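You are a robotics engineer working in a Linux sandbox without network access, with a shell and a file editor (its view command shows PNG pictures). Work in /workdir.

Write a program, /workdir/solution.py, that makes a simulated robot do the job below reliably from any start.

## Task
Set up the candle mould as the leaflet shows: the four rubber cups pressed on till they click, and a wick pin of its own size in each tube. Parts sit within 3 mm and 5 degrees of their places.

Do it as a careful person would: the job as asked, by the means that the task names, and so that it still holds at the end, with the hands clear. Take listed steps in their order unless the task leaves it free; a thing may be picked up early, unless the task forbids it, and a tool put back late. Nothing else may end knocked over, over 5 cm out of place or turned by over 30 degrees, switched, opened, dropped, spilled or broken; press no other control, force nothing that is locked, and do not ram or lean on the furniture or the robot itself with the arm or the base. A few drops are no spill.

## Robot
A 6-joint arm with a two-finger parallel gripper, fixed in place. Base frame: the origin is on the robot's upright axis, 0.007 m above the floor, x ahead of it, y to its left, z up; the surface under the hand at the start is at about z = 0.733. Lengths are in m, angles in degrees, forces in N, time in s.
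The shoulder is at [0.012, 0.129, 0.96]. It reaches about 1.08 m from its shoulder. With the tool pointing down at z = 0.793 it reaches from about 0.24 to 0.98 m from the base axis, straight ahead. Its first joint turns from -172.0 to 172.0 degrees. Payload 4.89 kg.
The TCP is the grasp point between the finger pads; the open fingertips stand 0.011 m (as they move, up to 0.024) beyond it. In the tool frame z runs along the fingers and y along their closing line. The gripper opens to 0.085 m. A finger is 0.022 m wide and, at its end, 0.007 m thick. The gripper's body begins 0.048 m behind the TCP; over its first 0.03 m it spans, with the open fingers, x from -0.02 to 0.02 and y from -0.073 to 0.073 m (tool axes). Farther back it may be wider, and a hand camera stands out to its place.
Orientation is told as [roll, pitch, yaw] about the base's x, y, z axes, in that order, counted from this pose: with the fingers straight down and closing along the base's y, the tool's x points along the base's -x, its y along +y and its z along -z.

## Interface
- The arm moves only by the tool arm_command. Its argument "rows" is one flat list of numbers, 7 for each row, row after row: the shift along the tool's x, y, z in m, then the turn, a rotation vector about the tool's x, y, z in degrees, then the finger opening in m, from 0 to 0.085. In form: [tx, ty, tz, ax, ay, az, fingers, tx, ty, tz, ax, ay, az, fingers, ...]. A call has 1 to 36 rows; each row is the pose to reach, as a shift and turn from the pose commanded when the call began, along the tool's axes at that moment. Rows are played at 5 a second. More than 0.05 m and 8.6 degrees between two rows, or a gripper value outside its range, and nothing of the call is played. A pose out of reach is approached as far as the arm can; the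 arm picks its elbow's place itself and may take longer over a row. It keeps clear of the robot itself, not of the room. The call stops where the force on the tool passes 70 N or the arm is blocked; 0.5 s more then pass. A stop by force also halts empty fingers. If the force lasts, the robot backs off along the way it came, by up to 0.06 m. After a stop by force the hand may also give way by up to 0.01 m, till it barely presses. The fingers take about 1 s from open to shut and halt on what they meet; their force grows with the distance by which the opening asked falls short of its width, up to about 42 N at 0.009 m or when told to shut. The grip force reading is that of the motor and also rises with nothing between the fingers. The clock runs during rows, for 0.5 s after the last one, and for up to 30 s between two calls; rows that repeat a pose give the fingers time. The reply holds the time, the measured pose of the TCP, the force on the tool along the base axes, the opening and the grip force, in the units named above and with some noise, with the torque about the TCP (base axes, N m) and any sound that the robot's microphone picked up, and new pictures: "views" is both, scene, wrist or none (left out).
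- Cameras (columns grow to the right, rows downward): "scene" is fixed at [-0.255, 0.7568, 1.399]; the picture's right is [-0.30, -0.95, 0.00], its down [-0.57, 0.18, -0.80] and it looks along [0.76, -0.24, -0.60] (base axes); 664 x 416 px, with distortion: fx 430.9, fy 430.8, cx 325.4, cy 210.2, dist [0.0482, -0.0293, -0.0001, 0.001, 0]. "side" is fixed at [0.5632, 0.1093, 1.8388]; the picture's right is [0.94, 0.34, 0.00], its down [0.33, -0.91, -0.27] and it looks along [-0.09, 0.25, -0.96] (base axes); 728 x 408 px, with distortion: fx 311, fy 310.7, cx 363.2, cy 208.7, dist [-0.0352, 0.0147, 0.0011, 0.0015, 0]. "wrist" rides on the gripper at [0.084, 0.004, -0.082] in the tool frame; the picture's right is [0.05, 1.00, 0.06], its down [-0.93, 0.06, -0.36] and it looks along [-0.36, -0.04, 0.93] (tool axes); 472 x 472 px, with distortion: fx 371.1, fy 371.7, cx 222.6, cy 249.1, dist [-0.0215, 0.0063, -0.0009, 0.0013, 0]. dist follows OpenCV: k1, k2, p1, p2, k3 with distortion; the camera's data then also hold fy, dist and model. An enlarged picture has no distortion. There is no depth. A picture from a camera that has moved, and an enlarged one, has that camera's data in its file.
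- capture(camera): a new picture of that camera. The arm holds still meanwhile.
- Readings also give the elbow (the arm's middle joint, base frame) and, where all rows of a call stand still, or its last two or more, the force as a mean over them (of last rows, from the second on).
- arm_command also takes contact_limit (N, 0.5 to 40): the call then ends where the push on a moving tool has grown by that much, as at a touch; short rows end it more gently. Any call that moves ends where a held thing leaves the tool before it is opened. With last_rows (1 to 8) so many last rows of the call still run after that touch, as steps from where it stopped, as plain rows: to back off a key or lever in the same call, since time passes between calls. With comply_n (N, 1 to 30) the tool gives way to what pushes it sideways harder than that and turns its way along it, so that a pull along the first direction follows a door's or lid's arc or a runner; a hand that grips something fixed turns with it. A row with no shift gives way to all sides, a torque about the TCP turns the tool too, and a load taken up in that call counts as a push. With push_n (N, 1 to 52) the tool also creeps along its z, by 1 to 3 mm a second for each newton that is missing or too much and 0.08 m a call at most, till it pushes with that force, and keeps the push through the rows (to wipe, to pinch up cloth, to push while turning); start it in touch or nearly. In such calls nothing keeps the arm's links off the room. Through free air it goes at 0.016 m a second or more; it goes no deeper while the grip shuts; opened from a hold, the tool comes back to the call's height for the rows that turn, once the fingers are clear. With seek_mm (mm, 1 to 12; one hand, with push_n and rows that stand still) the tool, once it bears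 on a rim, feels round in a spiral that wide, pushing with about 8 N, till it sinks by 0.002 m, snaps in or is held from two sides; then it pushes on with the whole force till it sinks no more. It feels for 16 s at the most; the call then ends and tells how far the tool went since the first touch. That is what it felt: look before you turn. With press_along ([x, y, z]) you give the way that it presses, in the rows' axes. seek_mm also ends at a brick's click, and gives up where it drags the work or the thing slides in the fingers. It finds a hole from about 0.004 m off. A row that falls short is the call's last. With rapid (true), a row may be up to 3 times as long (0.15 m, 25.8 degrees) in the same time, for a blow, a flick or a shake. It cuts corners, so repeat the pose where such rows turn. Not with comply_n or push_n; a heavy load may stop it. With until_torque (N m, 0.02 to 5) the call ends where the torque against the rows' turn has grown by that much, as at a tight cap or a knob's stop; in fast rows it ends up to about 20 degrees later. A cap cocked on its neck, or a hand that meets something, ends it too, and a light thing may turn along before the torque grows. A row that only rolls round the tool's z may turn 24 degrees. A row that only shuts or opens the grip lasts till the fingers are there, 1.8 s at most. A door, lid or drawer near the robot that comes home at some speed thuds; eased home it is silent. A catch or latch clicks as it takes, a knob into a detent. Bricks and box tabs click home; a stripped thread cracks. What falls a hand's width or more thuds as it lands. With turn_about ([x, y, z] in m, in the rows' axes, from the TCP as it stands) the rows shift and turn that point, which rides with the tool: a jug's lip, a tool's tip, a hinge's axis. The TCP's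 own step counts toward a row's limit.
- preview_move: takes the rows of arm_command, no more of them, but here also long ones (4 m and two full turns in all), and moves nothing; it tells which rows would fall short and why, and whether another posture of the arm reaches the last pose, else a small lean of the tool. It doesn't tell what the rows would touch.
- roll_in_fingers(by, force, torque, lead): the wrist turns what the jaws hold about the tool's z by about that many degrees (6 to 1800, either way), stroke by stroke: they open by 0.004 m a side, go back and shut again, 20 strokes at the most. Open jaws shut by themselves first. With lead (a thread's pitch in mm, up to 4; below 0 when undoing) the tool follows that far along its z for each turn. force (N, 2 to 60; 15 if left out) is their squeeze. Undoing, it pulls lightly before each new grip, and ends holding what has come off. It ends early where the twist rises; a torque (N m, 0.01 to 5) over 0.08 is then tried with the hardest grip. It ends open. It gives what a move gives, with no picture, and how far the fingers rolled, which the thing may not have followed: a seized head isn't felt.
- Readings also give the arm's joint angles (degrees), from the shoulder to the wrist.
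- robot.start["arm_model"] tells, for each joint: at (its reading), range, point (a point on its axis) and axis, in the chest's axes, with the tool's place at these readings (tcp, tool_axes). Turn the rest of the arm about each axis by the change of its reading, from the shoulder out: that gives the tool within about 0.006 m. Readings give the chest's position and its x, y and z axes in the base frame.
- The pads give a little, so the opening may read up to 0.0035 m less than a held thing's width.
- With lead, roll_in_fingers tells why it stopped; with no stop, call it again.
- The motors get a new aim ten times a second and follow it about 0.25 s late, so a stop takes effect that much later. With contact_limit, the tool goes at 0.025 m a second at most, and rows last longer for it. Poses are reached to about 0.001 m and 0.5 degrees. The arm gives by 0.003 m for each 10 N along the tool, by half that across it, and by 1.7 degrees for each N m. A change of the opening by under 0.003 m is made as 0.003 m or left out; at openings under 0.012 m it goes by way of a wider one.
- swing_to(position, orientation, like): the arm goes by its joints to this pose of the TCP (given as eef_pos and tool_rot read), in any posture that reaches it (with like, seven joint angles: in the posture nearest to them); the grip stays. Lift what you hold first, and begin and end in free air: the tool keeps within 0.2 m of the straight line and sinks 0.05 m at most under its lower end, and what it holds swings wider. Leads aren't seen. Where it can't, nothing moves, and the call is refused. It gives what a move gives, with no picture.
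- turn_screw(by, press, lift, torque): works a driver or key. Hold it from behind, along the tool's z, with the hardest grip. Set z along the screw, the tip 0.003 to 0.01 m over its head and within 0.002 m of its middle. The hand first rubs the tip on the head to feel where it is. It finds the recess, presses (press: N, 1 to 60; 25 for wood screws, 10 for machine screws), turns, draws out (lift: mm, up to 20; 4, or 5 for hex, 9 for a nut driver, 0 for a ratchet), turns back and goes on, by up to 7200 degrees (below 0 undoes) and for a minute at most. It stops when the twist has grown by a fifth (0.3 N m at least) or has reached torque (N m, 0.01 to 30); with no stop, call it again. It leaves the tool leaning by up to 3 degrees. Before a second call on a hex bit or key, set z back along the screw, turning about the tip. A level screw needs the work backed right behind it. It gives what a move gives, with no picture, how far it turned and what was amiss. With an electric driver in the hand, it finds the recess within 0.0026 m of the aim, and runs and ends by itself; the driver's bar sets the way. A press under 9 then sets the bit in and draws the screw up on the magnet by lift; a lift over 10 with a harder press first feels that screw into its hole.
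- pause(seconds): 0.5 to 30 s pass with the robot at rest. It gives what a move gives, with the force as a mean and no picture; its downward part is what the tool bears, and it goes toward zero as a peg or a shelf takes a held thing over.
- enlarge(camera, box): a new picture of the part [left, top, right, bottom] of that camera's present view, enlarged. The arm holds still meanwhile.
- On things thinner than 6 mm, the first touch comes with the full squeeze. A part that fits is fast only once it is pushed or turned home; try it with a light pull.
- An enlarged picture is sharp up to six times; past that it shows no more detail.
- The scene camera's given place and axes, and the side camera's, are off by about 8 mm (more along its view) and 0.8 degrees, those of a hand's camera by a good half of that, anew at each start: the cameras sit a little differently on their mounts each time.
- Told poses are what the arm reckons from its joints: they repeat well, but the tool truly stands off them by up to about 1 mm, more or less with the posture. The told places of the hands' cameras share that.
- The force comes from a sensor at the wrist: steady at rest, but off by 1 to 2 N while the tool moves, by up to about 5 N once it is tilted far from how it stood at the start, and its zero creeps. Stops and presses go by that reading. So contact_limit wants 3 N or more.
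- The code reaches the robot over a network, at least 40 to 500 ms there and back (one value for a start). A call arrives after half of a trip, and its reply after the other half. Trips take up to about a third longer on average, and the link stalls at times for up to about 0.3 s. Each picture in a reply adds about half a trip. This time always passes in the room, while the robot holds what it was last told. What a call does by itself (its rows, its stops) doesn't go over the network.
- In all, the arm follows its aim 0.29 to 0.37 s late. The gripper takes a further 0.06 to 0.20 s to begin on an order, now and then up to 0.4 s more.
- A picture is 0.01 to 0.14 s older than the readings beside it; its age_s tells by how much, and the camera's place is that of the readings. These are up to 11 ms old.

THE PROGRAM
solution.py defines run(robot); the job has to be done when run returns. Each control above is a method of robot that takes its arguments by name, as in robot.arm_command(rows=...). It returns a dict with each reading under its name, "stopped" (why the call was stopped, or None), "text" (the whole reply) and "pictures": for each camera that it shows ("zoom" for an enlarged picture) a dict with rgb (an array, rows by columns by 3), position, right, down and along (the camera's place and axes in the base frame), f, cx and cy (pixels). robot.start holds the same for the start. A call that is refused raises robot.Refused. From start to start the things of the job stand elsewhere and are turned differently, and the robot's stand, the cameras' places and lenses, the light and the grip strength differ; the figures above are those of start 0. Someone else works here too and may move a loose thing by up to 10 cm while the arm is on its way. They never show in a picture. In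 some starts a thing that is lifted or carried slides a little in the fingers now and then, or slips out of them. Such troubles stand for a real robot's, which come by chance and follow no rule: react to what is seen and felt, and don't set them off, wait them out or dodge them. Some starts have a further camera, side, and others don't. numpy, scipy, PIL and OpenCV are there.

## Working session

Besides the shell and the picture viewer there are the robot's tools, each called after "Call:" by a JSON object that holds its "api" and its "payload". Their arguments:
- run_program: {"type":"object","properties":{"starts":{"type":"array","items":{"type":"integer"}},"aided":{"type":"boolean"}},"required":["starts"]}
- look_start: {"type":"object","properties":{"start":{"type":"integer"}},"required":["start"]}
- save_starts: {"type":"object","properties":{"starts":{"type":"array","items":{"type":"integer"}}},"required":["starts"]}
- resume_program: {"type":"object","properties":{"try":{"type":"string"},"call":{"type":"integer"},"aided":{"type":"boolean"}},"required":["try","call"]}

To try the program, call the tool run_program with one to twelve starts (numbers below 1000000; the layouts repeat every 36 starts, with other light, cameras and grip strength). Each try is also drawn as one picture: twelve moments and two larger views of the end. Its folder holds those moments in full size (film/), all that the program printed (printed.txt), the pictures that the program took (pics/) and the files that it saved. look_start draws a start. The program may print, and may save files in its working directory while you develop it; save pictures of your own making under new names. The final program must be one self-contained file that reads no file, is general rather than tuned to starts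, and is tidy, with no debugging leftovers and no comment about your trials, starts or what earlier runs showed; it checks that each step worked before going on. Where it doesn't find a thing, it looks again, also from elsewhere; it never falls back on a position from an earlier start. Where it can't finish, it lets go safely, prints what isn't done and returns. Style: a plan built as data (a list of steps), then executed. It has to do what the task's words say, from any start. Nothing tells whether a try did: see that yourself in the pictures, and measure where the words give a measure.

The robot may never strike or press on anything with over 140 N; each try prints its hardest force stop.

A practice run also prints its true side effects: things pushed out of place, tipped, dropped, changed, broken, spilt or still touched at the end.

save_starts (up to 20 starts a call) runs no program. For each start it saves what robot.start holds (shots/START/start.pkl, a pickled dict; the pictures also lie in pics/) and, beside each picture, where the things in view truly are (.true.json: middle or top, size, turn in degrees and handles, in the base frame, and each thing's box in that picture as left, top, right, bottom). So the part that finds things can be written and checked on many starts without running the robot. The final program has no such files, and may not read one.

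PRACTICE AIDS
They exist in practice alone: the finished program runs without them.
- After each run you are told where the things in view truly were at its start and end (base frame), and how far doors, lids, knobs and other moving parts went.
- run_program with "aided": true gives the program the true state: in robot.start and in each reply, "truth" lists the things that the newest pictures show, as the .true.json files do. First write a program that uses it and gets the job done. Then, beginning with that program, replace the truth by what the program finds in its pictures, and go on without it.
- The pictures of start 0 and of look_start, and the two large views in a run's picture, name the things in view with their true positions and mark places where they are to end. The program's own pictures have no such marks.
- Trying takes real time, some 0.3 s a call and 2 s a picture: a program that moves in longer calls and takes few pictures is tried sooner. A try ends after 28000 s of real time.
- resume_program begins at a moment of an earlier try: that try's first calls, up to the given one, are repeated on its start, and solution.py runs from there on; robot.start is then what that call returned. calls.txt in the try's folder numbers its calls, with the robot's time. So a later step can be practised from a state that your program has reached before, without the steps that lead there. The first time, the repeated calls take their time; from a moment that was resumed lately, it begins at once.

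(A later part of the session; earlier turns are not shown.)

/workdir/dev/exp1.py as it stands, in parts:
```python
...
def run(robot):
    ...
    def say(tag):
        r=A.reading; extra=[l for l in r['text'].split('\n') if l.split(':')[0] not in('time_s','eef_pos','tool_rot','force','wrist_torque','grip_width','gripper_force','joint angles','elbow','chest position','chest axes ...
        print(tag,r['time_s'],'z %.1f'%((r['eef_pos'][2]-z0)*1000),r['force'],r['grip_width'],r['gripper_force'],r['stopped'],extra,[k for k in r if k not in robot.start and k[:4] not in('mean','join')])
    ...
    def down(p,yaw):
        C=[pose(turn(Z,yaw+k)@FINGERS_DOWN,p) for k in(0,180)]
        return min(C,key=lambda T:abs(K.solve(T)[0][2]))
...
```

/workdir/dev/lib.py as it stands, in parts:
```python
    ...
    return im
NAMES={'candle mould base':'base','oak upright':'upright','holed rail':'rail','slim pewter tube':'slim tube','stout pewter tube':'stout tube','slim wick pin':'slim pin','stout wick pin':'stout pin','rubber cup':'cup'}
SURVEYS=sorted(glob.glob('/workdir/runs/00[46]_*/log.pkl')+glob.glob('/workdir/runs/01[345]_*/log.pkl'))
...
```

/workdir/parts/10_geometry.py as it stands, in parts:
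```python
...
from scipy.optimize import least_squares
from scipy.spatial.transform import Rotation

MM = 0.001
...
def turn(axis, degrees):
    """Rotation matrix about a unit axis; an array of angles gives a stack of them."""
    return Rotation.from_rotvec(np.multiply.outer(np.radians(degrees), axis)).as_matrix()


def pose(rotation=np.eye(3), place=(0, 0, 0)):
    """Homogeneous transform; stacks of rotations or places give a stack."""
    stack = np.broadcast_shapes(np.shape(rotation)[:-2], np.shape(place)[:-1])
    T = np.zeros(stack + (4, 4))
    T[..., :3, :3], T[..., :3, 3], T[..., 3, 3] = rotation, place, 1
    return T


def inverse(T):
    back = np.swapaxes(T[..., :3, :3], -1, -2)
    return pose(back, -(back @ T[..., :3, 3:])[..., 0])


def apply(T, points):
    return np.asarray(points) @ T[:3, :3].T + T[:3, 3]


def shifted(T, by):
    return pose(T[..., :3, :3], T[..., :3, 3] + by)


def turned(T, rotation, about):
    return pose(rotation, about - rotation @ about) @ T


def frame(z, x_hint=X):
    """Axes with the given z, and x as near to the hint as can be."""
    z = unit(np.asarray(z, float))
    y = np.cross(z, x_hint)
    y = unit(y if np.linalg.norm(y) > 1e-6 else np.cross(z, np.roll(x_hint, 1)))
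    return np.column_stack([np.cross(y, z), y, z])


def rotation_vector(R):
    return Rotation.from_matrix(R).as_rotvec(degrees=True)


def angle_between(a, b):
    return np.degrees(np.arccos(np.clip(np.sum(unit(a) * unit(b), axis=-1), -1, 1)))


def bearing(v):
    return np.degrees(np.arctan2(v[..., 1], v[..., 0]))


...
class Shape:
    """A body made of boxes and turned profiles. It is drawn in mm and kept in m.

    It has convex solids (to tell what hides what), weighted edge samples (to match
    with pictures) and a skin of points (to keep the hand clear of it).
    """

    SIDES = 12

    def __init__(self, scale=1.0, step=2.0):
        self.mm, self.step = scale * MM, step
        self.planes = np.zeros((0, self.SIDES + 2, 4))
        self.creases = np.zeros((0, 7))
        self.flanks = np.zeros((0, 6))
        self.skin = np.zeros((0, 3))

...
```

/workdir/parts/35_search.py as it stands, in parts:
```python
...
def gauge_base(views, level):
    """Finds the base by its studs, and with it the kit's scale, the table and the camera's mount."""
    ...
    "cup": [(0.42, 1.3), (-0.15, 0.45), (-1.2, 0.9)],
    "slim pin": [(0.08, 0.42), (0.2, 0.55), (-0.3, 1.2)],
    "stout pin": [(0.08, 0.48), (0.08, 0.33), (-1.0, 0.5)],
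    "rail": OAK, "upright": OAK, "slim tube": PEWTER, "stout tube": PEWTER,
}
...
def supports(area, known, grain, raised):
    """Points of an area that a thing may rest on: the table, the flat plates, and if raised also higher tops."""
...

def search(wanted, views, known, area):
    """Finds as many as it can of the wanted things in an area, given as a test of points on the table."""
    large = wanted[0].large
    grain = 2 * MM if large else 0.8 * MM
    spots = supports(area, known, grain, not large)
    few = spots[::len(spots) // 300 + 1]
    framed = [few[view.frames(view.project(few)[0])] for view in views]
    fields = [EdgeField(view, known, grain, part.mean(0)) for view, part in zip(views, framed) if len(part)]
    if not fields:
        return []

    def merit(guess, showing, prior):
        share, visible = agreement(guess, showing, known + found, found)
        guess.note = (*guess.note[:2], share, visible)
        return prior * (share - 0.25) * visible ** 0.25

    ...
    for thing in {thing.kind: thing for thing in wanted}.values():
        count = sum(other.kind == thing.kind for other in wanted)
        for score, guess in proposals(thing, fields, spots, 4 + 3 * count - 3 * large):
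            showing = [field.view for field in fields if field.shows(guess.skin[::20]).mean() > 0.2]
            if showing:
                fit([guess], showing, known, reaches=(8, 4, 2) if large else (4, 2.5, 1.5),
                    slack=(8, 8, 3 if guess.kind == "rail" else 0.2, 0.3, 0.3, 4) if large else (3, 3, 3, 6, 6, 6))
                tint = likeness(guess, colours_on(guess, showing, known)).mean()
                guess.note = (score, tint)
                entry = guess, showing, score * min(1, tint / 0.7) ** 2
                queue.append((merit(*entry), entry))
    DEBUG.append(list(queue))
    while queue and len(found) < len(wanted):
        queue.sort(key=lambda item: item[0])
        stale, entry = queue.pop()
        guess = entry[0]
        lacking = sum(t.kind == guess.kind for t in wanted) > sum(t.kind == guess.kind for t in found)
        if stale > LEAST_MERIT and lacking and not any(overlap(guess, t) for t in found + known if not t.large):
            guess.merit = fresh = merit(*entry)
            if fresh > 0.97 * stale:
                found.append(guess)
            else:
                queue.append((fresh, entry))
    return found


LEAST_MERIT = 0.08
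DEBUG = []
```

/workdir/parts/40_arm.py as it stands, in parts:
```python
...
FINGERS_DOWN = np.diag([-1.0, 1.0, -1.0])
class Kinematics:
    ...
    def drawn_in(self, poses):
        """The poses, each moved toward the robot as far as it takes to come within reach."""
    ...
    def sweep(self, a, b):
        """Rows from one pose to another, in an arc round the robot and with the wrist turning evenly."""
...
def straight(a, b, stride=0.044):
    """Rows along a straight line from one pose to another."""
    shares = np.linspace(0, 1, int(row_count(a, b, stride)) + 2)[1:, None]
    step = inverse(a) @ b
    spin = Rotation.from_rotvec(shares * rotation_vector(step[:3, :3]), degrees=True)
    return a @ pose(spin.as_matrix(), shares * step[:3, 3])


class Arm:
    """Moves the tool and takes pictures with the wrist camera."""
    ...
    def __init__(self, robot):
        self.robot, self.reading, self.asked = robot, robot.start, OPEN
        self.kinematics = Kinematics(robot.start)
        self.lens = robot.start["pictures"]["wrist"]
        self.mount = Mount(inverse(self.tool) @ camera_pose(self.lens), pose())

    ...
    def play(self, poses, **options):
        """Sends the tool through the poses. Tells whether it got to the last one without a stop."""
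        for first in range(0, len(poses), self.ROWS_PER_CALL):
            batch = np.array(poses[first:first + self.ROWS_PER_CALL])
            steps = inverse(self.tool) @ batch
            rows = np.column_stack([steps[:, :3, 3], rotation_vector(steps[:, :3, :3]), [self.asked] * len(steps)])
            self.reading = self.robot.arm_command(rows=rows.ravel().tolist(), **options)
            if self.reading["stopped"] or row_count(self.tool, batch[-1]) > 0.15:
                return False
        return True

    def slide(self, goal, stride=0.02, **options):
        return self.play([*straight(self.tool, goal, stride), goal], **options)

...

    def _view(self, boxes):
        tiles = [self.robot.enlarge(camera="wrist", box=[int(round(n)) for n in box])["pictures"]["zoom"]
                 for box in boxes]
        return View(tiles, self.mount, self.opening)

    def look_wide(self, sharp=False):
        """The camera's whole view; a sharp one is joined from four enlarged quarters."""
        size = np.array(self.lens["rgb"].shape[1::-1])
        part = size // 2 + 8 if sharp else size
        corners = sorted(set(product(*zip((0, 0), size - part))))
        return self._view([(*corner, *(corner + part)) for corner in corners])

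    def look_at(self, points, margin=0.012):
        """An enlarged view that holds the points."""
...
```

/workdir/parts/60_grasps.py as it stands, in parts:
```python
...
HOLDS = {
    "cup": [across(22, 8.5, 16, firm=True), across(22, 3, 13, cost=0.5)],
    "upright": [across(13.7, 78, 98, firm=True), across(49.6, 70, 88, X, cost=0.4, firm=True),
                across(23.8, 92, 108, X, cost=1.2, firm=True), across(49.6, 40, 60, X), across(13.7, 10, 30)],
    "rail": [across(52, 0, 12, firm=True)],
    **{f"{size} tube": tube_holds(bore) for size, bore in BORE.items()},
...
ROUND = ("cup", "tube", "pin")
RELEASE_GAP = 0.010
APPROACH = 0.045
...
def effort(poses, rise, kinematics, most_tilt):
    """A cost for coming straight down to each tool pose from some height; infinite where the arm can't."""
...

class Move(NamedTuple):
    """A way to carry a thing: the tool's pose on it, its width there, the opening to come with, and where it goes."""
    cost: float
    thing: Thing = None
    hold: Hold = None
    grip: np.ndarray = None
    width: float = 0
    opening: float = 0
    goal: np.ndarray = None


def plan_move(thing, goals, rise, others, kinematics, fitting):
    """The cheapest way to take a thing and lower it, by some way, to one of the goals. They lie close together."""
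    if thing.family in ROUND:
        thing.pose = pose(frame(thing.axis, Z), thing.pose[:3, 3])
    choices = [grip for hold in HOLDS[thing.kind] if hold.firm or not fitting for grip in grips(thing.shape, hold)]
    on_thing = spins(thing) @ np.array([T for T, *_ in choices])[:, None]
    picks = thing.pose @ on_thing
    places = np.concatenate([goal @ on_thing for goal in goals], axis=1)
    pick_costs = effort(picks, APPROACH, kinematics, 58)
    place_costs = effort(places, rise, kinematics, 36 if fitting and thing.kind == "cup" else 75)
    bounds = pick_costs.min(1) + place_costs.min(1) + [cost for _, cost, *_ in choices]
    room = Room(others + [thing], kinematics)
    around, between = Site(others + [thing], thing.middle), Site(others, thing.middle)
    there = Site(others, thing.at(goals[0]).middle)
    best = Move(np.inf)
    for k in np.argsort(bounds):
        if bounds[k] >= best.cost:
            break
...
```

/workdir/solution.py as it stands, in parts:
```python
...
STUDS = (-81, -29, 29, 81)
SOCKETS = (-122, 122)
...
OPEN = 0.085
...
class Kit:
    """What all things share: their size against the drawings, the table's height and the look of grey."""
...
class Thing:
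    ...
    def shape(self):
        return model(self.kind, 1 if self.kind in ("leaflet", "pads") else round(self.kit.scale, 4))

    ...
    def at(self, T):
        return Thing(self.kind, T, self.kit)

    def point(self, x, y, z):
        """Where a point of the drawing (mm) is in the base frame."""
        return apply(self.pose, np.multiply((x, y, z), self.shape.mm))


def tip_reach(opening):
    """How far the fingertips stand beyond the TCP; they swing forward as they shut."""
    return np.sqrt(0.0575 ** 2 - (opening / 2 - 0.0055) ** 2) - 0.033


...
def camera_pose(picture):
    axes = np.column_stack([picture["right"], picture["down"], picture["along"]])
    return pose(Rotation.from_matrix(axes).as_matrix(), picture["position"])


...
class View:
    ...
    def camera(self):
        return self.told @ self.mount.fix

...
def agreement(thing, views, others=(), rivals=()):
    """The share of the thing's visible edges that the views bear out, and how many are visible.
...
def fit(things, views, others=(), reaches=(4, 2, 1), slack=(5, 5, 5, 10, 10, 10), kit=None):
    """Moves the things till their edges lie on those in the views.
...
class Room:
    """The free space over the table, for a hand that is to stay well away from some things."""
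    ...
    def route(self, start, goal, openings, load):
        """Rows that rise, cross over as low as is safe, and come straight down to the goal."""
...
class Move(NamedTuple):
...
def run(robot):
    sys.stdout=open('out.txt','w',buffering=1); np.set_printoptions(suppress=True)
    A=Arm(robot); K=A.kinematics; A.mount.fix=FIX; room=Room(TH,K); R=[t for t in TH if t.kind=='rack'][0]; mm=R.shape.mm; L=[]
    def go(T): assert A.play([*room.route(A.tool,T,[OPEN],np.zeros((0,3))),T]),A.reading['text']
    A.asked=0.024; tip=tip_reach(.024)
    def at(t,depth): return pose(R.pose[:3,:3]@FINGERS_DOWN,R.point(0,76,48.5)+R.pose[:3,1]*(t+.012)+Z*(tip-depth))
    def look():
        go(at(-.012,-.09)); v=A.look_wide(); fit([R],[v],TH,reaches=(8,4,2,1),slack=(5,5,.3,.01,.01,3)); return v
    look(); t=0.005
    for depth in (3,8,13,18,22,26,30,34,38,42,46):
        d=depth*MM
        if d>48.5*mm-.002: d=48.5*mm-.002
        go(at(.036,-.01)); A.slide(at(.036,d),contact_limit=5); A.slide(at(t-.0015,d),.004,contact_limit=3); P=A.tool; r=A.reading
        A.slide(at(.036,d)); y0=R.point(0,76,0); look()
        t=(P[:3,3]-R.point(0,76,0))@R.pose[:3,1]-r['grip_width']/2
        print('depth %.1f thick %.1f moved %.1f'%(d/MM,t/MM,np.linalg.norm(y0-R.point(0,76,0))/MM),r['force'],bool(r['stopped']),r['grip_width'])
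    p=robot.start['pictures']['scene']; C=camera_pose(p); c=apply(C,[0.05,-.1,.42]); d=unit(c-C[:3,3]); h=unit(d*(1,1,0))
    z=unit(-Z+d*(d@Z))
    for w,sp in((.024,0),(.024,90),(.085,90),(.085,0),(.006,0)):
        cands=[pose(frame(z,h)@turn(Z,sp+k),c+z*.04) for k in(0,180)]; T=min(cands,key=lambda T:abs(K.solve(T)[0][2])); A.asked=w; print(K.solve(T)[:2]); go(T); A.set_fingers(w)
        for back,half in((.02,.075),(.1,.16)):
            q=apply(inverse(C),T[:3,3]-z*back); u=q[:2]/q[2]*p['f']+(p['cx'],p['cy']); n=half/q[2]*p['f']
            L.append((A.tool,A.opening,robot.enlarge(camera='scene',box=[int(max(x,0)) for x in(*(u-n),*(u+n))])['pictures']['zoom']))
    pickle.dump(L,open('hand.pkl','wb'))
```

```bash
cd /workdir && cat > parts/70_bench.py <<'EOF'
# ---------------------------------------------------------------- keeping track of the table

class Setback(Exception):
    """Something did not go as it should."""


TABLE_LEVEL = 0.733
PARTS = ["cup"] * 4 + ["upright", "stout tube", "slim tube", "stout pin", "slim pin"] * 2
SURE, LIKELY = 0.3, 0.08


def sector(middle, half_angle, near, far):
    def inside(points):
        reach = np.linalg.norm(points[:, :2], axis=1)
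        return (near < reach) & (reach < far) & (angle_between(points[:, :2], middle[:2]) < half_angle)
    return inside


def circle(middle, radius):
    return lambda points: np.linalg.norm((points - middle)[:, :2], axis=1) < radius


def borne_out(thing, views, others):
    return agreement(thing, views, others)[0] > 0.45


def settle(thing, views, others, reach):
    """Fits a thing that rests somewhere; one that is nearly upright is taken to be so."""
    if not thing.large or thing.kind == "rail":
        fit([thing], views, others, (reach, 3, 1.5, 1), (4, 4, 4, 6, 6, 6))
    if angle_between(thing.axis, Z) < (6 if thing.kind == "cup" else 1.5):
        thing.pose = turned(thing.pose, frame(Z, thing.pose[:3, 0]) @ thing.pose[:3, :3].T, thing.middle)
        rise = 0.1 if thing.large and thing.kind != "rail" else 2
        fit([thing], views, others, (reach if thing.large else 1.5, 1.5, 1), (3, 3, rise, 0.001, 0.001, 1))


class Bench:
    """What the robot knows of the things on the table. It looks for them and moves among them."""

    def __init__(self, arm):
        self.arm, self.things, self.mould, self.missing = arm, [], [], []
        self.kit = self.tabletop = self.held = self.in_hand = None

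    def others(self, *things):
        return [other for other in self.things if other not in things]

    def room(self):
        return Room(self.others(self.held), self.arm.kinematics)

    def travel(self, goal):
        """Crosses over to a tool pose. Tells whether it got there."""
        load = apply(self.in_hand, self.held.shape.skin) if self.held else np.zeros((0, 3))
        rows = self.room().route(self.arm.tool, goal, (self.arm.opening, self.arm.asked), load)
        return self.arm.play([*rows, goal])

    def go(self, goal):
        if not self.travel(goal):
            raise Setback("the arm was stopped on its way")

    def look_round(self, points, count, distance, wide=False, ignore=None):
        """Views of some points from several sides."""
        views = []
        for _ in range(count):
            vantage = self.room().vantage(self.arm, points, distance, views, ignore)
            if vantage is None:
                raise Setback("there is no place to look from")
            self.go(vantage)
            if wide and not self.held and self.arm.asked < OPEN:
                self.arm.set_fingers(OPEN)
            views.append(self.arm.look_wide(sharp=True) if wide else self.arm.look_at(points, 0.04))
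        return views

    def scan(self, middle, reach=0.73, half_angle=45):
        """Views from high above, along an arc round the robot."""
        arm, views = self.arm, []
        station = pose(turn(Y, -10) @ FINGERS_DOWN @ turn(Z, 90), (reach, 0, TABLE_LEVEL + 0.48))
        way = 1 if bearing(arm.tool[:3, 3]) < bearing(middle) else -1
        for angle in bearing(middle) + way * np.arange(-half_angle, half_angle + 1, 15):
            goal = pose(turn(Z, angle)) @ station
            raised = arm.kinematics.drawn_in(shifted(arm.tool, Z * (goal[2, 3] - arm.tool[2, 3])))
            if self.things:
                self.go(goal)
            elif not arm.play([*straight(arm.tool, raised), *arm.kinematics.sweep(raised, goal), goal]):
                raise Setback("the arm was stopped while looking over the table")
            if arm.asked < OPEN:
                arm.set_fingers(OPEN)
            views.append(arm.look_wide(sharp=True))
        return views

    def new(self, *kinds):
        return [Thing(kind, pose(), self.kit) for kind in kinds]

    def find_base(self):
        """Finds the base and the leaflet behind it, and gauges the kit and the camera. Gives the views."""
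        overseer = camera_pose(self.arm.robot.start["pictures"]["scene"])
        middle = overseer[:3, 3] + overseer[:3, 2] * (TABLE_LEVEL - overseer[2, 3]) / overseer[2, 2]
        for reach, half_angle in ((0.73, 45), (0.7, 60), (0.6, 90)):
            views = self.scan(middle, reach, half_angle)
            base = gauge_base(views, TABLE_LEVEL)
            if base is None:
                continue
            self.kit, middle = base.kit, base.middle
            self.things = [base, *search(self.new("leaflet"), views, [base], sector(middle, 35, 0.95, 1.3), LIKELY)]
            close = self.look_round(base.skin, 3, 0.34, wide=True, ignore=base)
            base = gauge_base(views + close, TABLE_LEVEL)
            if all(borne_out(base, [view], ()) for view in close):
                self.kit, self.things[0], self.mould = base.kit, base, [base]
                return views + close
        raise Setback("the base wasn't found")

    def survey(self):
        """Finds the base, the holders and the parts."""
        views = self.find_base()
        middle = self.mould[0].middle
        for kind in ("rail", "rack", "tray"):
            for reach in (None, 0.64):
                views += self.scan(middle, reach, 60) if reach else []
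                found = search(self.new(kind), views, self.things, sector(middle, 60 if reach else 45, 0.55, 1.08), LIKELY)
                if found:
                    break
            else:
                raise Setback(f"the {kind} wasn't found")
            self.things += found
        for holder in self.things[-2:]:
            close = self.look_round(holder.skin, 2, 0.42, wide=True, ignore=holder)
            settle(holder, close, self.things, 5)
            views += close
        self.missing = self.new(*PARTS)
        self.look_for_missing(views, sector(middle, 52, 0.48, 1.18), SURE)
        if self.missing:
            self.look_for_missing(views + self.scan(middle, 0.6, 53), sector(middle, 60, 0.4, 1.2), LIKELY)
        skin = np.vstack([thing.skin for thing in self.things])
        self.tabletop = cv2.convexHull(np.float32(skin[skin[:, 2] < self.kit.level + 0.012, :2]))

    def look_for_missing(self, views, area, least):
        for found in search(self.missing, views, self.things, area, least):
            thing = next(thing for thing in reversed(self.missing) if thing.kind == found.kind)
            thing.pose = found.pose
            self.missing.remove(thing)
            self.things.append(thing)

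    def lose(self, thing):
        """Looks round the last known place of a thing that is no longer there."""
        self.things.remove(thing)
        self.missing.append(thing)
        place = np.r_[thing.middle[:2], self.kit.level + 0.02]
        views = self.look_round(place + 0.08 * turn(Z, np.arange(0, 360, 30)) @ X, 3, 0.42, wide=True)
        self.look_for_missing(views, circle(place, 0.22), (SURE + LIKELY) / 2)

    def look_everywhere(self):
        middle = self.mould[0].middle
        views = self.scan(middle, 0.76, 53) + self.scan(middle, 0.58, 60)
        self.look_for_missing(views, sector(middle, 70, 0.35, 1.2), LIKELY)

    def follow_mould(self, views, reach, about):
        """Fits the base with all that is on it. Tells whether the views bear it out."""
        fit(self.mould, views, self.things, (reach, 2, 1), (3, 3, 0.05, 0.001, 0.001, 1), pose(place=about))
        shares, weights = np.transpose([agreement(thing, views, self.things) for thing in self.mould])
        return np.average(shares, weights=weights) > 0.45

    def find_mould(self):
        """Looks at the mould from two sides, and for it if it has been moved. Gives the views."""
        base = self.mould[0]
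        for distance in (0.3, 0.45, 0.45):
            skin = np.vstack([thing.skin for thing in self.mould])
            views = self.look_round(skin, 2, distance, wide=True, ignore=base)
            if self.follow_mould(views, 5, base.middle):
                return views
            top = next(thing for thing in reversed(self.mould) if thing.large)
            above = top.pose[2, 3] - base.pose[2, 3]
            for found in search([top], views, self.others(*self.mould), circle(base.middle, 0.16), LIKELY, above):
                move = nearest_spin(top, found.pose) @ inverse(top.pose)
                for thing in self.mould:
                    thing.pose = move @ thing.pose
        raise Setback("the mould is no longer where it was")

    def inspect(self, thing):
        """Looks at a thing and its neighbours from two sides. Gives the views, or None if it isn't there."""
        views = self.look_round(thing.skin, 2, 0.33 if thing.large else 0.24, wide=thing.large, ignore=thing)
        near = [other for other in self.others(thing) if other.shape.distance(apply(inverse(other.pose), [thing.middle])) < 0.05]
        for other in near:
            if other not in self.mould and other.kind != "leaflet":
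                settle(other, views, self.things, 3)
        settle(thing, views, self.things, 6)
        return views if all(borne_out(thing, [view], self.things) for view in views) else None

    def free_spots(self, near, count):
        """Clear places on the table within easy reach, the best first."""
        span = np.arange(-1, 1, 0.015)
        spots = np.array([p for p in product(span, span) if cv2.pointPolygonTest(self.tabletop, p, True) > 0.03])
        skin = np.vstack([thing.skin[::4, :2] for thing in self.others(self.held)])
        room = cKDTree(skin).query(spots)[0]
        costs = (np.maximum(0.12 - room, 0) / 0.025) ** 2 + ((np.linalg.norm(spots, axis=1) - 0.72) / 0.15) ** 2
        costs += np.linalg.norm(spots - near[:2], axis=1) / 0.4
        chosen = []
        for _ in range(count):
            chosen.append(np.r_[spots[costs.argmin()], self.kit.level])
            costs[np.linalg.norm(spots - chosen[-1][:2], axis=1) < 0.12] = np.inf
        return chosen


EOF
cat > parts/80_job.py <<'EOF'
# ---------------------------------------------------------------- the job

class Seat(NamedTuple):
    """Where a part belongs: its kind and its place (mm) along the base."""
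    kind: str
    x: float

    @property
    def family(self):
        return self.kind.split()[-1]


class Manner(NamedTuple):
    """How a family of parts is handled.

    height (mm) and yaw: its pose on the base. entry: from how far above it is fitted. squeeze: how much
    less than its width the fingers are asked for. rests: the tilts at which it may be put down, best first.
    """
    height: float
    yaw: float
    entry: float
    squeeze: float
    rests: tuple


MANNERS = {
    "cup": Manner(11.7, 0, 0.026, 0.0033, (0, 90)),
    "upright": Manner(11.7, 90, 0.034, 0.009, (0, 90)),
    "rail": Manner(101.7, 0, 0.032, 0.009, (0,)),
    "stout tube": Manner(21.7, 0, 0.102, 0.005, (86.4,)),
    "slim tube": Manner(21.7, 0, 0.102, 0.005, (86.4,)),
    "stout pin": Manner(93.7, 0, 0.05, 0.005, (68.8, 124)),
    "slim pin": Manner(93.7, 0, 0.05, 0.005, (75.3, 110)),
}
ATTEMPTS = 10
REGRASP_COST = 4


class Job:
    """The steps that the plan is made of."""

    def __init__(self, robot):
        self.arm = Arm(robot)
        self.bench = Bench(self.arm)
        self.fitted, self.failed_picks, self.move = {}, [], None

    # Planning

    def seat_pose(self, seat):
        base, manner = self.bench.mould[0], MANNERS[seat.kind]
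        return pose(base.pose[:3, :3] @ turn(Z, manner.yaw), base.point(seat.x, 0, manner.height))

    def guides(self, seat):
        """The fitted parts that a part goes onto or into."""
        family = {"rail": "upright", "tube": "rail", "pin": "tube"}.get(seat.family)
        return [part for other, part in self.fitted.items()
                if other.family == family and (family != "tube" or other.x == seat.x)]

    def aim(self, seat):
        """The pose that a part is to get, by the parts that guide it."""
        T, guides = self.seat_pose(seat), self.guides(seat)
        if seat.family == "rail":
            a, b = (upright.point(0, 0, 105) for upright in guides)
            T[:3, :3], T[:2, 3] = frame(Z, b - a), (a + b)[:2] / 2
        elif guides:
            T[:2, 3] = guides[0].point(*((seat.x, 0, 12) if seat.family == "tube" else (0, 0, 112)))[:2]
        return T

    def loose(self, kind):
        return [thing for thing in self.bench.others(*self.bench.mould) if thing.kind == kind]

    def plan_fitting(self, part, seat):
        return plan_move(part, [self.aim(seat)], MANNERS[part.kind].entry, self.bench.others(part),
                         self.arm.kinematics, self.failed_picks, fitting=True)

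    def plan_aside(self, part, obstacles=()):
        """A way to lay a part on a clear spot, so that it can be taken well from there."""
        best = Move(np.inf)
        for rank, tilt in enumerate(MANNERS[part.kind].rests):
            for spot in self.bench.free_spots(part.middle, 3):
                if best.cost > 3 + 3 * rank:
                    move = plan_move(part, resting_poses(part, spot, tilt), APPROACH, self.bench.others(part) + list(obstacles),
                                     self.arm.kinematics, self.failed_picks, fitting=False)
                    best = min(best, move._replace(cost=move.cost + 3 * rank), key=lambda move: move.cost)
        return best

    # Handling

    def take(self, move, views):
        arm, bench, part = self.arm, self.bench, move.thing
        arm.asked = move.opening
        bench.go(shifted(part.pose @ move.grip, Z * APPROACH))
        close = arm.look_at(part.skin)
        settle(part, [*views, close], bench.things, 2)
        pick = part.pose @ move.grip
        self.failed_picks.append(pick)
        if not borne_out(part, [close], bench.things):
            raise Setback(f"the {part.kind} is no longer where it was")
        arm.lower(pick, APPROACH)
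        if arm.tool[2, 3] > pick[2, 3] + 1.5 * MM:
            raise Setback(f"the fingers met something beside the {part.kind}")
        arm.set_fingers(move.width - MANNERS[part.kind].squeeze, wait=1)
        bench.held, bench.in_hand, self.move = part, inverse(move.grip), move
        bench.in_hand[:3, 3] += apply(inverse(arm.tool), pick[:3, 3]) * (1, 0, 1)
        arm.rise(APPROACH, 0.01)
        if not self.see_held(arm.look_at(self.held_part().skin)):
            arm.lower(pick, arm.tool[2, 3] - pick[2, 3])
            self.release()
            raise Setback(f"the {part.kind} didn't come with the hand")
        self.failed_picks.pop()

    def held_part(self):
        self.bench.held.pose = self.arm.tool @ self.bench.in_hand
        return self.bench.held

    def see_held(self, view):
        """Finds how the held part sits between the pads. Tells whether it is there."""
        part, tool = self.held_part(), self.arm.tool
        pads = shifted(tool, tool[:3, 2] * 0.016)
        for reach in (2, 5, 10):
            guess = part.at(part.pose)
            fit([guess], [view], (), (reach, reach / 2, 1.5, 1), np.multiply((0.1, 0.05, 0.1, 0.03, 0.3, 0.03), reach), pads)
            if borne_out(guess, [view], ()):
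                part.pose, self.bench.in_hand = guess.pose, inverse(tool) @ guess.pose
                return True
        return False

    def carry(self, goal):
        """Brings the held part to a pose in free air."""
        for _ in range(3):
            if self.bench.travel(goal @ inverse(self.bench.in_hand)):
                return
            if not self.see_held(self.arm.look_at(self.held_part().skin)):
                break
        raise Setback(f"the {self.bench.held.kind} didn't get to its place")

    def release(self):
        self.held_part()
        self.arm.set_fingers(self.move.width + RELEASE_GAP)
        self.bench.held = None
        self.arm.rise(APPROACH, 0.015)

    def lay_down(self, goal):
        self.carry(shifted(goal, Z * APPROACH))
        if not self.see_held(self.arm.look_at(self.held_part().skin)):
            raise Setback(f"the {self.bench.held.kind} has slipped")
        self.arm.lower(shifted(goal, -Z * MM) @ inverse(self.bench.in_hand), APPROACH)
        self.release()

    def insert(self, seat, goal):
        """Brings the held part over its seat, lines it up by eye and lowers it by feel."""
        arm, bench, entry = self.arm, self.bench, MANNERS[seat.kind].entry
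        self.carry(shifted(goal, Z * entry))
        for _ in range(3):
            part = self.held_part()
            mouth = part.pose[:3, 3] - Z * 0.015
            view = arm.look_wide(sharp=True)
            if not self.see_held(view):
                raise Setback(f"the {part.kind} has slipped")
            if not bench.follow_mould([view], 4, mouth):
                bench.find_mould()
                self.carry(shifted(nearest_spin(part, self.aim(seat)), Z * entry))
                continue
            seated = nearest_spin(part, self.aim(seat)) @ inverse(bench.in_hand)
            if self.press_on(seated, entry) if part.kind == "cup" else self.slide_home(seated, entry):
                return
            arm.rise(seated[2, 3] + entry - arm.tool[2, 3], 0.01)
        raise Setback(f"the {seat.kind} didn't go in")

    def slide_home(self, seated, entry):
        arm = self.arm
        for _ in range(3):
            arm.lower(shifted(seated, -Z * 2 * MM), entry)
            entry = arm.tool[2, 3] - seated[2, 3]
            if entry < 2.5 * MM:
                return True
            arm.press(10, seek_mm=3)
            if arm.tool[2, 3] - seated[2, 3] > entry - 3 * MM:
                return False
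            seated[:2, 3], entry = arm.tool[:2, 3], arm.tool[2, 3] - seated[2, 3] + 4 * MM
        return False

    def press_on(self, seated, entry):
        arm = self.arm
        arm.heard.clear()
        arm.lower(shifted(seated, -Z * 2 * MM), entry)
        if not arm.heard:
            arm.press(30, seek_mm=4)
        return True

    def press_home(self, cup):
        """Presses a cup that stands on its stud with the fingertips."""
        arm = self.arm
        arm.set_fingers(0.013)
        R = arm.tool[:3, :3]
        tips = R @ (-np.clip(R[2, 0] * 0.12, -0.01, 0.01), 0, tip_reach(arm.asked))
        arm.lower(pose(R, cup.point(0, 0, 14) - tips), 0.025)
        arm.press(52, seconds=3)
        arm.rise(APPROACH, 0.01)

    def in_place(self, part, seat, views):
        """Whether the views show a part in its seat."""
        wanted = part.at(nearest_spin(part, self.seat_pose(seat)))
        off = np.linalg.norm(rotation_vector(wanted.pose[:3, :3].T @ part.pose[:3, :3]))
        return borne_out(part, views, self.bench.things) and np.linalg.norm(part.middle - wanted.middle) < 3 * MM and off < 5

    def confirm(self, part, seat):
        """Looks whether a part sits in its seat, and if so counts it to the mould."""
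        bench = self.bench
        part.pose = nearest_spin(part, self.aim(seat))
        views = bench.look_round(part.skin, 2, 0.33 if part.large else 0.24, wide=part.large, ignore=part)
        bench.mould.append(part)
        bench.follow_mould(views, 3, part.middle)
        settle(part, views, bench.things, 3)
        if self.in_place(part, seat, views):
            self.fitted[seat] = part
        else:
            bench.mould.remove(part)

    def let_go(self):
        """Frees the hand without dropping anything."""
        arm, bench = self.arm, self.bench
        if bench.held:
            part = self.held_part()
            arm.set_fingers(self.move.width - 0.009)
            if self.move.width > 0.006 and arm.opening < arm.asked + 1.5 * MM:
                part.pose, bench.held = shifted(part.pose, Z * (bench.kit.level - part.skin[:, 2].min())), None
                return
            spot = bench.free_spots(part.middle, 1)[0]
            goal = turned(part.pose, turn(Z, bearing(spot) - bearing(part.middle)), part.middle)
            goal = shifted(goal, spot - (*part.middle[:2], part.skin[:, 2].min())) @ inverse(bench.in_hand)
            bench.go(shifted(goal, Z * APPROACH))
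            arm.lower(goal, APPROACH)
            self.release()
        else:
            arm.rise(0.02, 0.01)

    def persist(self, attempt, *arguments):
        """Repeats an attempt till it tells that the work is done."""
        trouble = "it took too many attempts"
        for _ in range(ATTEMPTS):
            try:
                if attempt(*arguments):
                    return
            except Setback as setback:
                trouble = str(setback)
                self.let_go()
        raise Setback(trouble)

    def try_to_fit(self, seat):
        bench = self.bench
        if not self.loose(seat.kind):
            bench.look_everywhere()
            if not self.loose(seat.kind):
                raise Setback(f"no {seat.kind} was found")
        part = min(self.loose(seat.kind), key=lambda part: -1 if np.linalg.norm(part.middle[:2] - self.aim(seat)[:2, 3]) < 0.03
                   else self.plan_fitting(part, seat).cost)
        views = bench.inspect(part)
        if not views:
            bench.lose(part)
            return False
        direct = self.plan_fitting(part, seat)
        aside = self.plan_aside(part) if direct.cost > REGRASP_COST else direct
        if aside.cost + REGRASP_COST < direct.cost:
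            self.take(aside, views)
            self.lay_down(aside.goal)
            return False
        if not direct.thing:
            raise Setback(f"the {part.kind} can't be taken where it lies")
        self.take(direct, views)
        self.insert(seat, direct.goal)
        self.release()
        if part.kind == "cup" and not self.arm.heard:
            self.press_home(part.at(self.aim(seat)))
        self.confirm(part, seat)
        return seat in self.fitted

    def try_to_clear(self):
        bench = self.bench
        frame_parts = [Thing(seat.kind, self.seat_pose(seat), bench.kit) for seat in FRAME]
        base = bench.mould[0]
        for part in bench.others(*bench.mould):
            gap = base.shape.distance(apply(inverse(base.pose), part.skin) * (1, 1, 0)).min()
            if part.family in ("tube", "pin") and (gap < 0.004 or gap < 0.06 and self.plan_aside(part, frame_parts).cost > self.plan_aside(part).cost + 1):
                views = bench.inspect(part)
                if not views:
                    bench.lose(part)
                    return False
                move = self.plan_aside(part)
                if move.thing:
                    self.take(move, views)
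                    self.lay_down(move.goal)
                    return False
        return True

    # The steps

    def survey(self):
        self.bench.survey()

    def clear_base(self):
        self.persist(self.try_to_clear)

    def fit_part(self, seat):
        self.persist(self.try_to_fit, seat)

    def check_mould(self):
        views = self.bench.find_mould()
        for seat, part in self.fitted.items():
            if seat.family != "cup":
                settle(part, views, self.bench.things, 2)
                if not self.in_place(part, seat, views):
                    raise Setback(f"a {seat.kind} doesn't show in its place")


class Step(NamedTuple):
    title: str
    action: object
    arguments: tuple = ()


SIZES = {-29: "stout", 29: "stout", -81: "slim", 81: "slim"}
FRAME = [*(Seat("upright", x) for x in SOCKETS), Seat("rail", 0)]
SEATS = [*(Seat("cup", x) for x in STUDS), *FRAME,
         *(Seat(f"{size} {family}", x) for family in ("tube", "pin") for x, size in SIZES.items())]
PLAN = [
    Step("find the base and the parts", Job.survey),
    Step("move parts away that lie on or against the base", Job.clear_base),
    *(Step(f"fit the {seat.kind} at {seat.x:+d} mm", Job.fit_part, (seat,)) for seat in SEATS),
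    Step("check the finished mould", Job.check_mould),
]


def run(robot):
    job = Job(robot)
    for number, step in enumerate(PLAN):
        try:
            step.action(job, *step.arguments)
        except (Setback, robot.Refused) as trouble:
            print(f"Stopped, as {trouble}. Not done: {'; '.join(step.title for step in PLAN[number:])}.")
            return
    print("The candle mould is set up.")
EOF
python - <<'EOF'
def sub(f,a,b,n=1):
    s=open(f).read(); assert s.count(a)>=1,(f,a); open(f,'w').write(s.replace(a,b))
sub('parts/10_geometry.py',"from scipy.spatial.transform","from scipy.spatial import cKDTree\nfrom scipy.spatial.transform")
f='parts/35_search.py'
sub(f,"def search(wanted, views, known, area):","def search(wanted, views, known, area, least, above=0):")
sub(f,"supports(area, known, grain, not large)\n","supports(area, known, grain, not large) + Z * above\n")
sub(f,"        guess.note = (*guess.note[:2], share, visible)\n","")
sub(f,"                guess.note = (score, tint)\n","")
sub(f,"    DEBUG.append(list(queue))\n","")
sub(f,"LEAST_MERIT and","least and")
sub(f,"LEAST_MERIT = 0.08\nDEBUG = []\n\n\n","")
f='parts/40_arm.py'
sub(f,'''        self.robot, self.reading, self.asked = robot, robot.start, OPEN
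''','''        self.robot, self.reading, self.asked, self.heard = robot, robot.start, OPEN, []
''')
sub(f,'''            if self.reading["stopped"] or''','''            self.heard += [sound for sound in ("snap", "click") if sound in str(self.reading.get("heard"))]
            if self.reading["stopped"] or''')
s=open(f).read(); a=s.index('    def slide('); b=s.index('    def _view')
s=s[:a]+'''    def lower(self, goal, height):
        """Comes straight down to a pose from some height above it, or as far as to a touch."""
        above = shifted(goal, Z * height)
        return self.play([*straight(self.tool, above, 0.005), *straight(above, goal, 0.005), goal], contact_limit=4)

    def rise(self, height, stride):
        goal = self.kinematics.drawn_in(shifted(self.tool, Z * height))
        return self.play([*straight(self.tool, goal, stride), goal])

    def press(self, force, seconds=0.6, **options):
        """Pushes straight down."""
        self.play([self.tool] * round(5 * seconds), push_n=force, press_along=(-self.tool[2, :3]).tolist(), **options)

    def set_fingers(self, opening, wait=0):
        self.asked = float(np.clip(opening, 0, OPEN))
        self.reading = self.robot.arm_command(rows=([0.0] * 6 + [self.asked]) * (2 + round(5 * wait)))

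'''+s[b:]
open(f,'w').write(s)
f='parts/60_grasps.py'
sub(f,'''class Move(''','''def nearest_spin(thing, goal):
    """Of the poses that look like the goal, the one that takes the least turning."""
    x = thing.pose[:3, 0]
    return pose(frame(goal[:3, 2], x if thing.family in ROUND else goal[:3, 0] * (goal[:3, 0] @ x)), goal[:3, 3])


def resting_poses(thing, spot, tilt):
    """Poses of a thing that rests on a spot at some tilt, with its top more or less toward the robot."""
    rotations = turn(Z, bearing(spot) - 90 + np.array([-90, -65, -40, 40, 65, 90])) @ turn(X, tilt)
    places = spot - rotations @ thing.shape.middle * (1, 1, 0)
    return pose(rotations, places - Z * (thing.shape.skin @ rotations[0, 2]).min())


class Move(''')
sub(f,"kinematics, fitting):","kinematics, failed, fitting):")
sub(f,'''    place_costs = effort(''','''    for T in failed:
        near = np.linalg.norm(picks[..., :3, 3] - T[:3, 3], axis=-1) < 0.015
        pick_costs += 3 * near * np.exp(-np.sum((picks[..., :3, :3] - T[:3, :3]) ** 2, axis=(-1, -2)) / 0.4)
    place_costs = effort(''')
EOF
cat > dev/debug.py <<'EOF'


# ---- dev logging
import sys,pickle,time,os,traceback
_LOG=open('out.txt','w',buffering=1); _S={}; _VIEWS=[]
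np.set_printoptions(suppress=True,linewidth=200,legacy='1.25')
def say(*a): print('%4.0f'%_S['job'].arm.reading['time_s'] if 'job' in _S else '',*a,file=_LOG)
def _r(v,k=1000,n=1): return (np.asarray(v)*k).round(n).tolist()
def _d(A,B,c,R=np.eye(3)): return '%s%s'%(_r((apply(B,c)-apply(A,c))@R),_r(rotation_vector(B[:3,:3]@A[:3,:3].T)@R,1))
def _t(t): return '%s%s/%.0f'%(t.kind,_r(t.middle,1,3),angle_between(t.axis,Z))
def wrap(cls,name):
    def deco(f):
        old=getattr(cls,name) if cls else globals()[name]
        def new(*a,**k): return f(old,*a,**k)
        setattr(cls,name,new) if cls else globals().__setitem__(name,new)
    return deco
def _state():
    j=_S['job']; b=j.bench
    if not b.kit: return None
    ix=lambda t:b.things.index(t) if t in b.things else None
    return dict(fix=j.arm.mount.fix,told=j.arm.mount.told,kit=(b.kit.scale,b.kit.level,b.kit.grey),things=[(t.kind,t.pose.copy()) for t in b.things],mould=[ix(t) for t in b.mould],missing=[t.kind for t in b.missing],held=ix(b.held),in_hand=b.in_hand,
      fitted={tuple(s):ix(t) for s,t in j.fitted.items()},tabletop=b.tabletop,calls=_S['calls'],asked=j.arm.asked)
@wrap(Job,'__init__')
def _(old,self,robot): old(self,robot); _S['job']=self
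@wrap(Arm,'_view')
def _(old,self,boxes):
    v=old(self,boxes); v.n=len(_VIEWS)
    _VIEWS.append(dict(jpg=cv2.imencode('.jpg',v.rgb,[1,95,cv2.IMWRITE_JPEG_SAMPLING_FACTOR,cv2.IMWRITE_JPEG_SAMPLING_FACTOR_444])[1],f=v.f,centre=v.centre,told=v.told,opening=v.opening,n=v.n,state=_state(),truth=_S.get('truth'),by=[f.name for f in traceback.extract_stack() if f.name not in('new','_')][-3:-1])); return v
@wrap(None,'borne_out')
def _(old,thing,views,others):
    r=old(thing,views,others); s,n=agreement(thing,views,others); _S.setdefault('bo',[]).append('v%s:%.2f/%.0f%s'%(views[-1].n,s,n,'' if r else '!')); return r
def _bo(): return ' '.join(_S.pop('bo',[]))
_N={'oak upright':'upright','holed rail':'rail','slim pewter tube':'slim tube','stout pewter tube':'stout tube','slim wick pin':'slim pin','stout wick pin':'stout pin','rubber cup':'cup','candle mould base':'base'}
def _tr(t):
    c=[o for o in _S.get('truth') or () if _N[o['name']]==t.kind]
    if not c: return ''
    o=min(c,key=lambda o:np.linalg.norm(t.middle-o['centre'])); return 'true%s/%.0f'%(_r(o['centre']-t.middle,n=0),o['tilt']-angle_between(t.axis,Z))
@wrap(None,'search')
def _(old,wanted,*a):
    t0=time.process_time(); n=len(wanted); r=old(wanted,*a); say('search %d/%d %.0fs'%(len(r),n,time.process_time()-t0),*['%s:%.2f'%(_t(t),t.merit) for t in r if t.merit<.4 or n<4]); return r
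@wrap(Bench,'inspect')
def _(old,self,t):
    P=t.pose.copy(); r=old(self,t); say('inspect',_t(t),_d(P,t.pose,t.shape.middle),_bo(),_tr(t)); return r
@wrap(Bench,'follow_mould')
def _(old,self,views,reach,about):
    b=self.mould[0]; P=b.pose.copy(); r=old(self,views,reach,about); sh,w=np.transpose([agreement(t,views,self.things) for t in self.mould])
    say('  mould',_d(P,b.pose,apply(inverse(P),about),P[:3,:3]),'v%d:%.2f/%.0f'%(views[-1].n,np.average(sh,weights=w),w.sum()),'' if r else '!'); return r
@wrap(Job,'take')
def _(old,self,m,views):
    t=m.thing; say('take cost %.1f hold %d tilt %.0f>%.0f open +%.0f'%(m.cost,HOLDS[t.kind].index(m.hold),angle_between((t.pose@m.grip)[:3,2],-Z),angle_between((m.goal@m.grip)[:3,2],-Z),(m.opening-m.width)/MM),'call',_S['calls']); return old(self,m,views)
@wrap(Job,'see_held')
def _(old,self,view):
    b=self.bench; P=b.in_hand.copy(); r=old(self,view); say('  held',_d(P,b.in_hand,np.zeros(3)),'w%.1f/%.0fN'%((self.arm.opening-self.move.width)/MM,self.arm.reading['gripper_force']),_bo(),_tr(b.held)); return r
@wrap(Job,'in_place')
def _(old,self,part,seat,views):
    r=old(self,part,seat,views); say('  in_place' if r else '  NOT in place',*seat,_d(nearest_spin(part,self.seat_pose(seat)),part.pose,part.shape.middle,self.bench.mould[0].pose[:3,:3]),_bo(),_tr(part)); return r
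@wrap(Arm,'lower')
def _(old,self,goal,*a,**k):
    r=old(self,goal,*a,**k); say('  lower short %.1f'%((self.tool[2,3]-goal[2,3])/MM),'' if r else 'touch',self.reading['force']); return r
@wrap(Arm,'press')
def _(old,self,*a,**k):
    p=self.tool[:3,3]; old(self,*a,**k); say('  press',a,_r(self.tool[:3,3]-p),self.reading['force'],str(self.reading['stopped'])[:90])
@wrap(Setback,'__init__')
def _(old,self,*a): old(self,*a); say('SETBACK',*a,_bo(),'call',_S['calls'])
class _Robot:
    def __init__(self,robot): self._r=robot; self.start=robot.start; self.Refused=robot.Refused; _S['calls']=0
    def __getattr__(self,name):
        def call(**k):
            _S['calls']+=1; r=getattr(self._r,name)(**k)
            if r.get('pictures'): _S['truth']=r.get('truth')
            if r.get('heard'): say('  heard',r['heard'])
            if r.get('stopped') and 'push_n' not in k and not('contact_limit' in k and 'left' not in r['stopped']): say('  STOP',r['stopped'][:110])
            return r
        return call
_run=run; _STATES=[]
def _step(step):
    def action(job,*a):
        say('==',step.title,'call',_S['calls']); _STATES.append((step.title,_state())); step.action(job,*a)
    return step._replace(action=action)
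def restore(job,st):
    b=job.bench; job.arm.mount.fix=st['fix']; job.arm.mount.told=st['told']; job.arm.asked=st['asked']; b.kit=Kit(*st['kit']); b.things=[Thing(k,P,b.kit) for k,P in st['things']]
    b.mould=[b.things[i] for i in st['mould']]; b.missing=b.new(*st['missing']); b.tabletop=st['tabletop']; job.fitted={Seat(*s):b.things[i] for s,i in st['fitted'].items()}
def run(robot):
    global PLAN
    R=_Robot(robot)
    if 'RESUME' in globals():
        start,st=RESUME; now=robot.start; R.start=start
        def again(job): job.arm.reading=now if 'eef_pos' in now else R.pause(seconds=.5); restore(job,st)
        PLAN=[Step('restore',again)]+PLAN
    PLAN=[_step(s) for s in PLAN]
    try: _run(R)
    except BaseException: say(traceback.format_exc()); raise
    finally:
        say('END cpu %.0f'%time.process_time()); _STATES.append(('end',_state()))
        pickle.dump(dict(shots=_VIEWS,states=_STATES,start=R.start),open('job.pkl','wb'))
EOF
cat parts/*.py dev/debug.py > solution.py; cd /tmp && python -c "exec(open('/workdir/solution.py').read())"; df -h /workdir | tail -1; du -sh /workdir/runs
```

```text
/dev/vda        252G  2.7G   79G   4% /
979M	/workdir/runs
```

Call:
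{"api": "run_program", "payload": {"starts": [38,43], "aided": true}}

```text
start 38: the program ran to its end; ended at 881 s after 660 calls; force stops 0; side effects: none; picture: runs/015_start38/film.png
truly, at the start (base frame, m): candle mould base middle [0.674, 0.549, 0.758], turned 59.0 degrees; oak upright middle [0.286, 0.772, 0.802], turned 140.0 degrees; oak upright middle [0.384, 0.685, 0.802], turned 138.0 degrees; holed rail middle [0.383, 0.783, 0.763], turned -42.0 degrees; slim pewter tube middle [0.773, 0.335, 0.762], turned -133.0 degrees; slim wick pin middle [0.647, 0.413, 0.757], turned 95.0 degrees; stout pewter tube middle [0.908, 0.099, 0.795], turned 160.0 degrees; stout wick pin middle [0.807, 0.122, 0.754], turned -122.0 degrees; stout pewter tube middle [1.036, 0.261, 0.795], turned -49.0 degrees; stout wick pin middle [0.763, 0.174, 0.754], turned 93.0 degrees; slim pewter tube middle [0.632, 0.272, 0.754], turned 45.0 degrees; slim wick pin middle [0.735, 0.274, 0.764], turned -133.0 degrees; rubber cup middle [0.389, 0.882, 0.75], turned 130.0 degrees; rubber cup middle [0.355, 0.556, 0.75], turned 24.0 degrees; rubber cup middle [0.359, 0.644, 0.758], turned 60.0 degrees; rubber cup middle [0.326, 0.739, 0.758], turned -57.0 degrees
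truly, at the end (base frame, m): candle mould base middle [0.674, 0.549, 0.758], turned 59.0 degrees; oak upright middle [0.614, 0.452, 0.805], turned -31.0 degrees; oak upright middle [0.733, 0.647, 0.805], turned 148.0 degrees; holed rail middle [0.573, 0.607, 0.754], turned 90.0 degrees; slim pewter tube middle [0.773, 0.335, 0.762], turned -133.0 degrees; slim wick pin middle [0.471, 0.516, 0.751], turned 100.0 degrees; stout pewter tube middle [0.908, 0.099, 0.795], turned 160.0 degrees; stout wick pin middle [0.807, 0.122, 0.754], turned -122.0 degrees; stout pewter tube middle [1.036, 0.261, 0.795], turned -49.0 degrees; stout wick pin middle [0.763, 0.174, 0.754], turned 93.0 degrees; slim pewter tube middle [0.632, 0.272, 0.754], turned 45.0 degrees; slim wick pin middle [0.735, 0.274, 0.764], turned -133.0 degrees; rubber cup middle [0.713, 0.614, 0.761], turned 154.0 degrees; rubber cup middle [0.659, 0.526, 0.761], turned 21.0 degrees; rubber cup middle [0.634, 0.484, 0.761], turned 83.0 degrees; rubber cup middle [0.688, 0.572, 0.761], turned -127.0 degrees
Stopped, as the mould is no longer where it was. Not done: fit the rail at +0 mm; fit the stout tube at -29 mm; fit the stout tube at +29 mm; fit the slim tube at -81 mm; fit the slim tube at +81 mm; fit the stout pin at -29 mm; fit the stout pin at +29 mm; fit the slim pin at -81 mm; fit the slim pin at +81 mm; check the finished mould.

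start 43: the program ran to its end; ended at 707 s after 331 calls; force stops 2, the hardest at 87 N; side effects: none; picture: runs/015_start43/film.png
truly, at the start (base frame, m): candle mould base middle [0.603, 0.466, 0.745], turned 41.0 degrees; oak upright middle [0.281, 0.78, 0.789], turned 139.0 degrees; oak upright middle [0.379, 0.695, 0.789], turned 139.0 degrees; holed rail middle [0.378, 0.792, 0.751], turned -41.0 degrees; slim pewter tube middle [0.786, 0.508, 0.742], turned -99.0 degrees; slim wick pin middle [0.705, 0.333, 0.752], turned 41.0 degrees; stout pewter tube middle [0.817, 0.126, 0.782], turned 121.0 degrees; stout wick pin middle [1.009, 0.316, 0.741], turned -43.0 degrees; stout pewter tube middle [0.948, 0.372, 0.782], turned -96.0 degrees; stout wick pin middle [0.889, 0.183, 0.741], turned 113.0 degrees; slim pewter tube middle [0.714, 0.416, 0.749], turned 42.0 degrees; slim wick pin middle [0.735, 0.218, 0.745], turned -164.0 degrees; rubber cup middle [0.159, 0.698, 0.738], turned 17.0 degrees; rubber cup middle [0.336, 0.665, 0.745], turned 138.0 degrees; rubber cup middle [0.457, 0.64, 0.738], turned -55.0 degrees; rubber cup middle [0.341, 0.724, 0.745], turned 83.0 degrees
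truly, at the end (base frame, m): candle mould base middle [0.602, 0.466, 0.745], turned 41.0 degrees; oak upright middle [0.281, 0.78, 0.789], turned 139.0 degrees; oak upright middle [0.379, 0.695, 0.789], turned 139.0 degrees; holed rail middle [0.378, 0.792, 0.751], turned -41.0 degrees; slim pewter tube middle [0.786, 0.508, 0.742], turned -99.0 degrees; slim wick pin middle [0.705, 0.333, 0.752], turned 41.0 degrees; stout pewter tube middle [0.817, 0.126, 0.782], turned 121.0 degrees; stout wick pin middle [1.009, 0.316, 0.741], turned -43.0 degrees; stout pewter tube middle [0.948, 0.372, 0.782], turned -96.0 degrees; stout wick pin middle [0.889, 0.183, 0.741], turned 113.0 degrees; slim pewter tube middle [0.714, 0.416, 0.749], turned 42.0 degrees; slim wick pin middle [0.735, 0.218, 0.745], turned -164.0 degrees; rubber cup middle [0.546, 0.416, 0.749], turned -87.0 degrees; rubber cup middle [0.622, 0.483, 0.749], turned -62.0 degrees; rubber cup middle [0.582, 0.448, 0.749], turned -170.0 degrees; rubber cup middle [0.529, 0.605, 0.74], turned 49.0 degrees
Stopped, as the cup didn't come with the hand. Not done: fit the cup at +81 mm; fit the upright at -122 mm; fit the upright at +122 mm; fit the rail at +0 mm; fit the stout tube at -29 mm; fit the stout tube at +29 mm; fit the slim tube at -81 mm; fit the slim tube at +81 mm; fit the stout pin at -29 mm; fit the stout pin at +29 mm; fit the slim pin at -81 mm; fit the slim pin at +81 mm; check the finished mould.
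```

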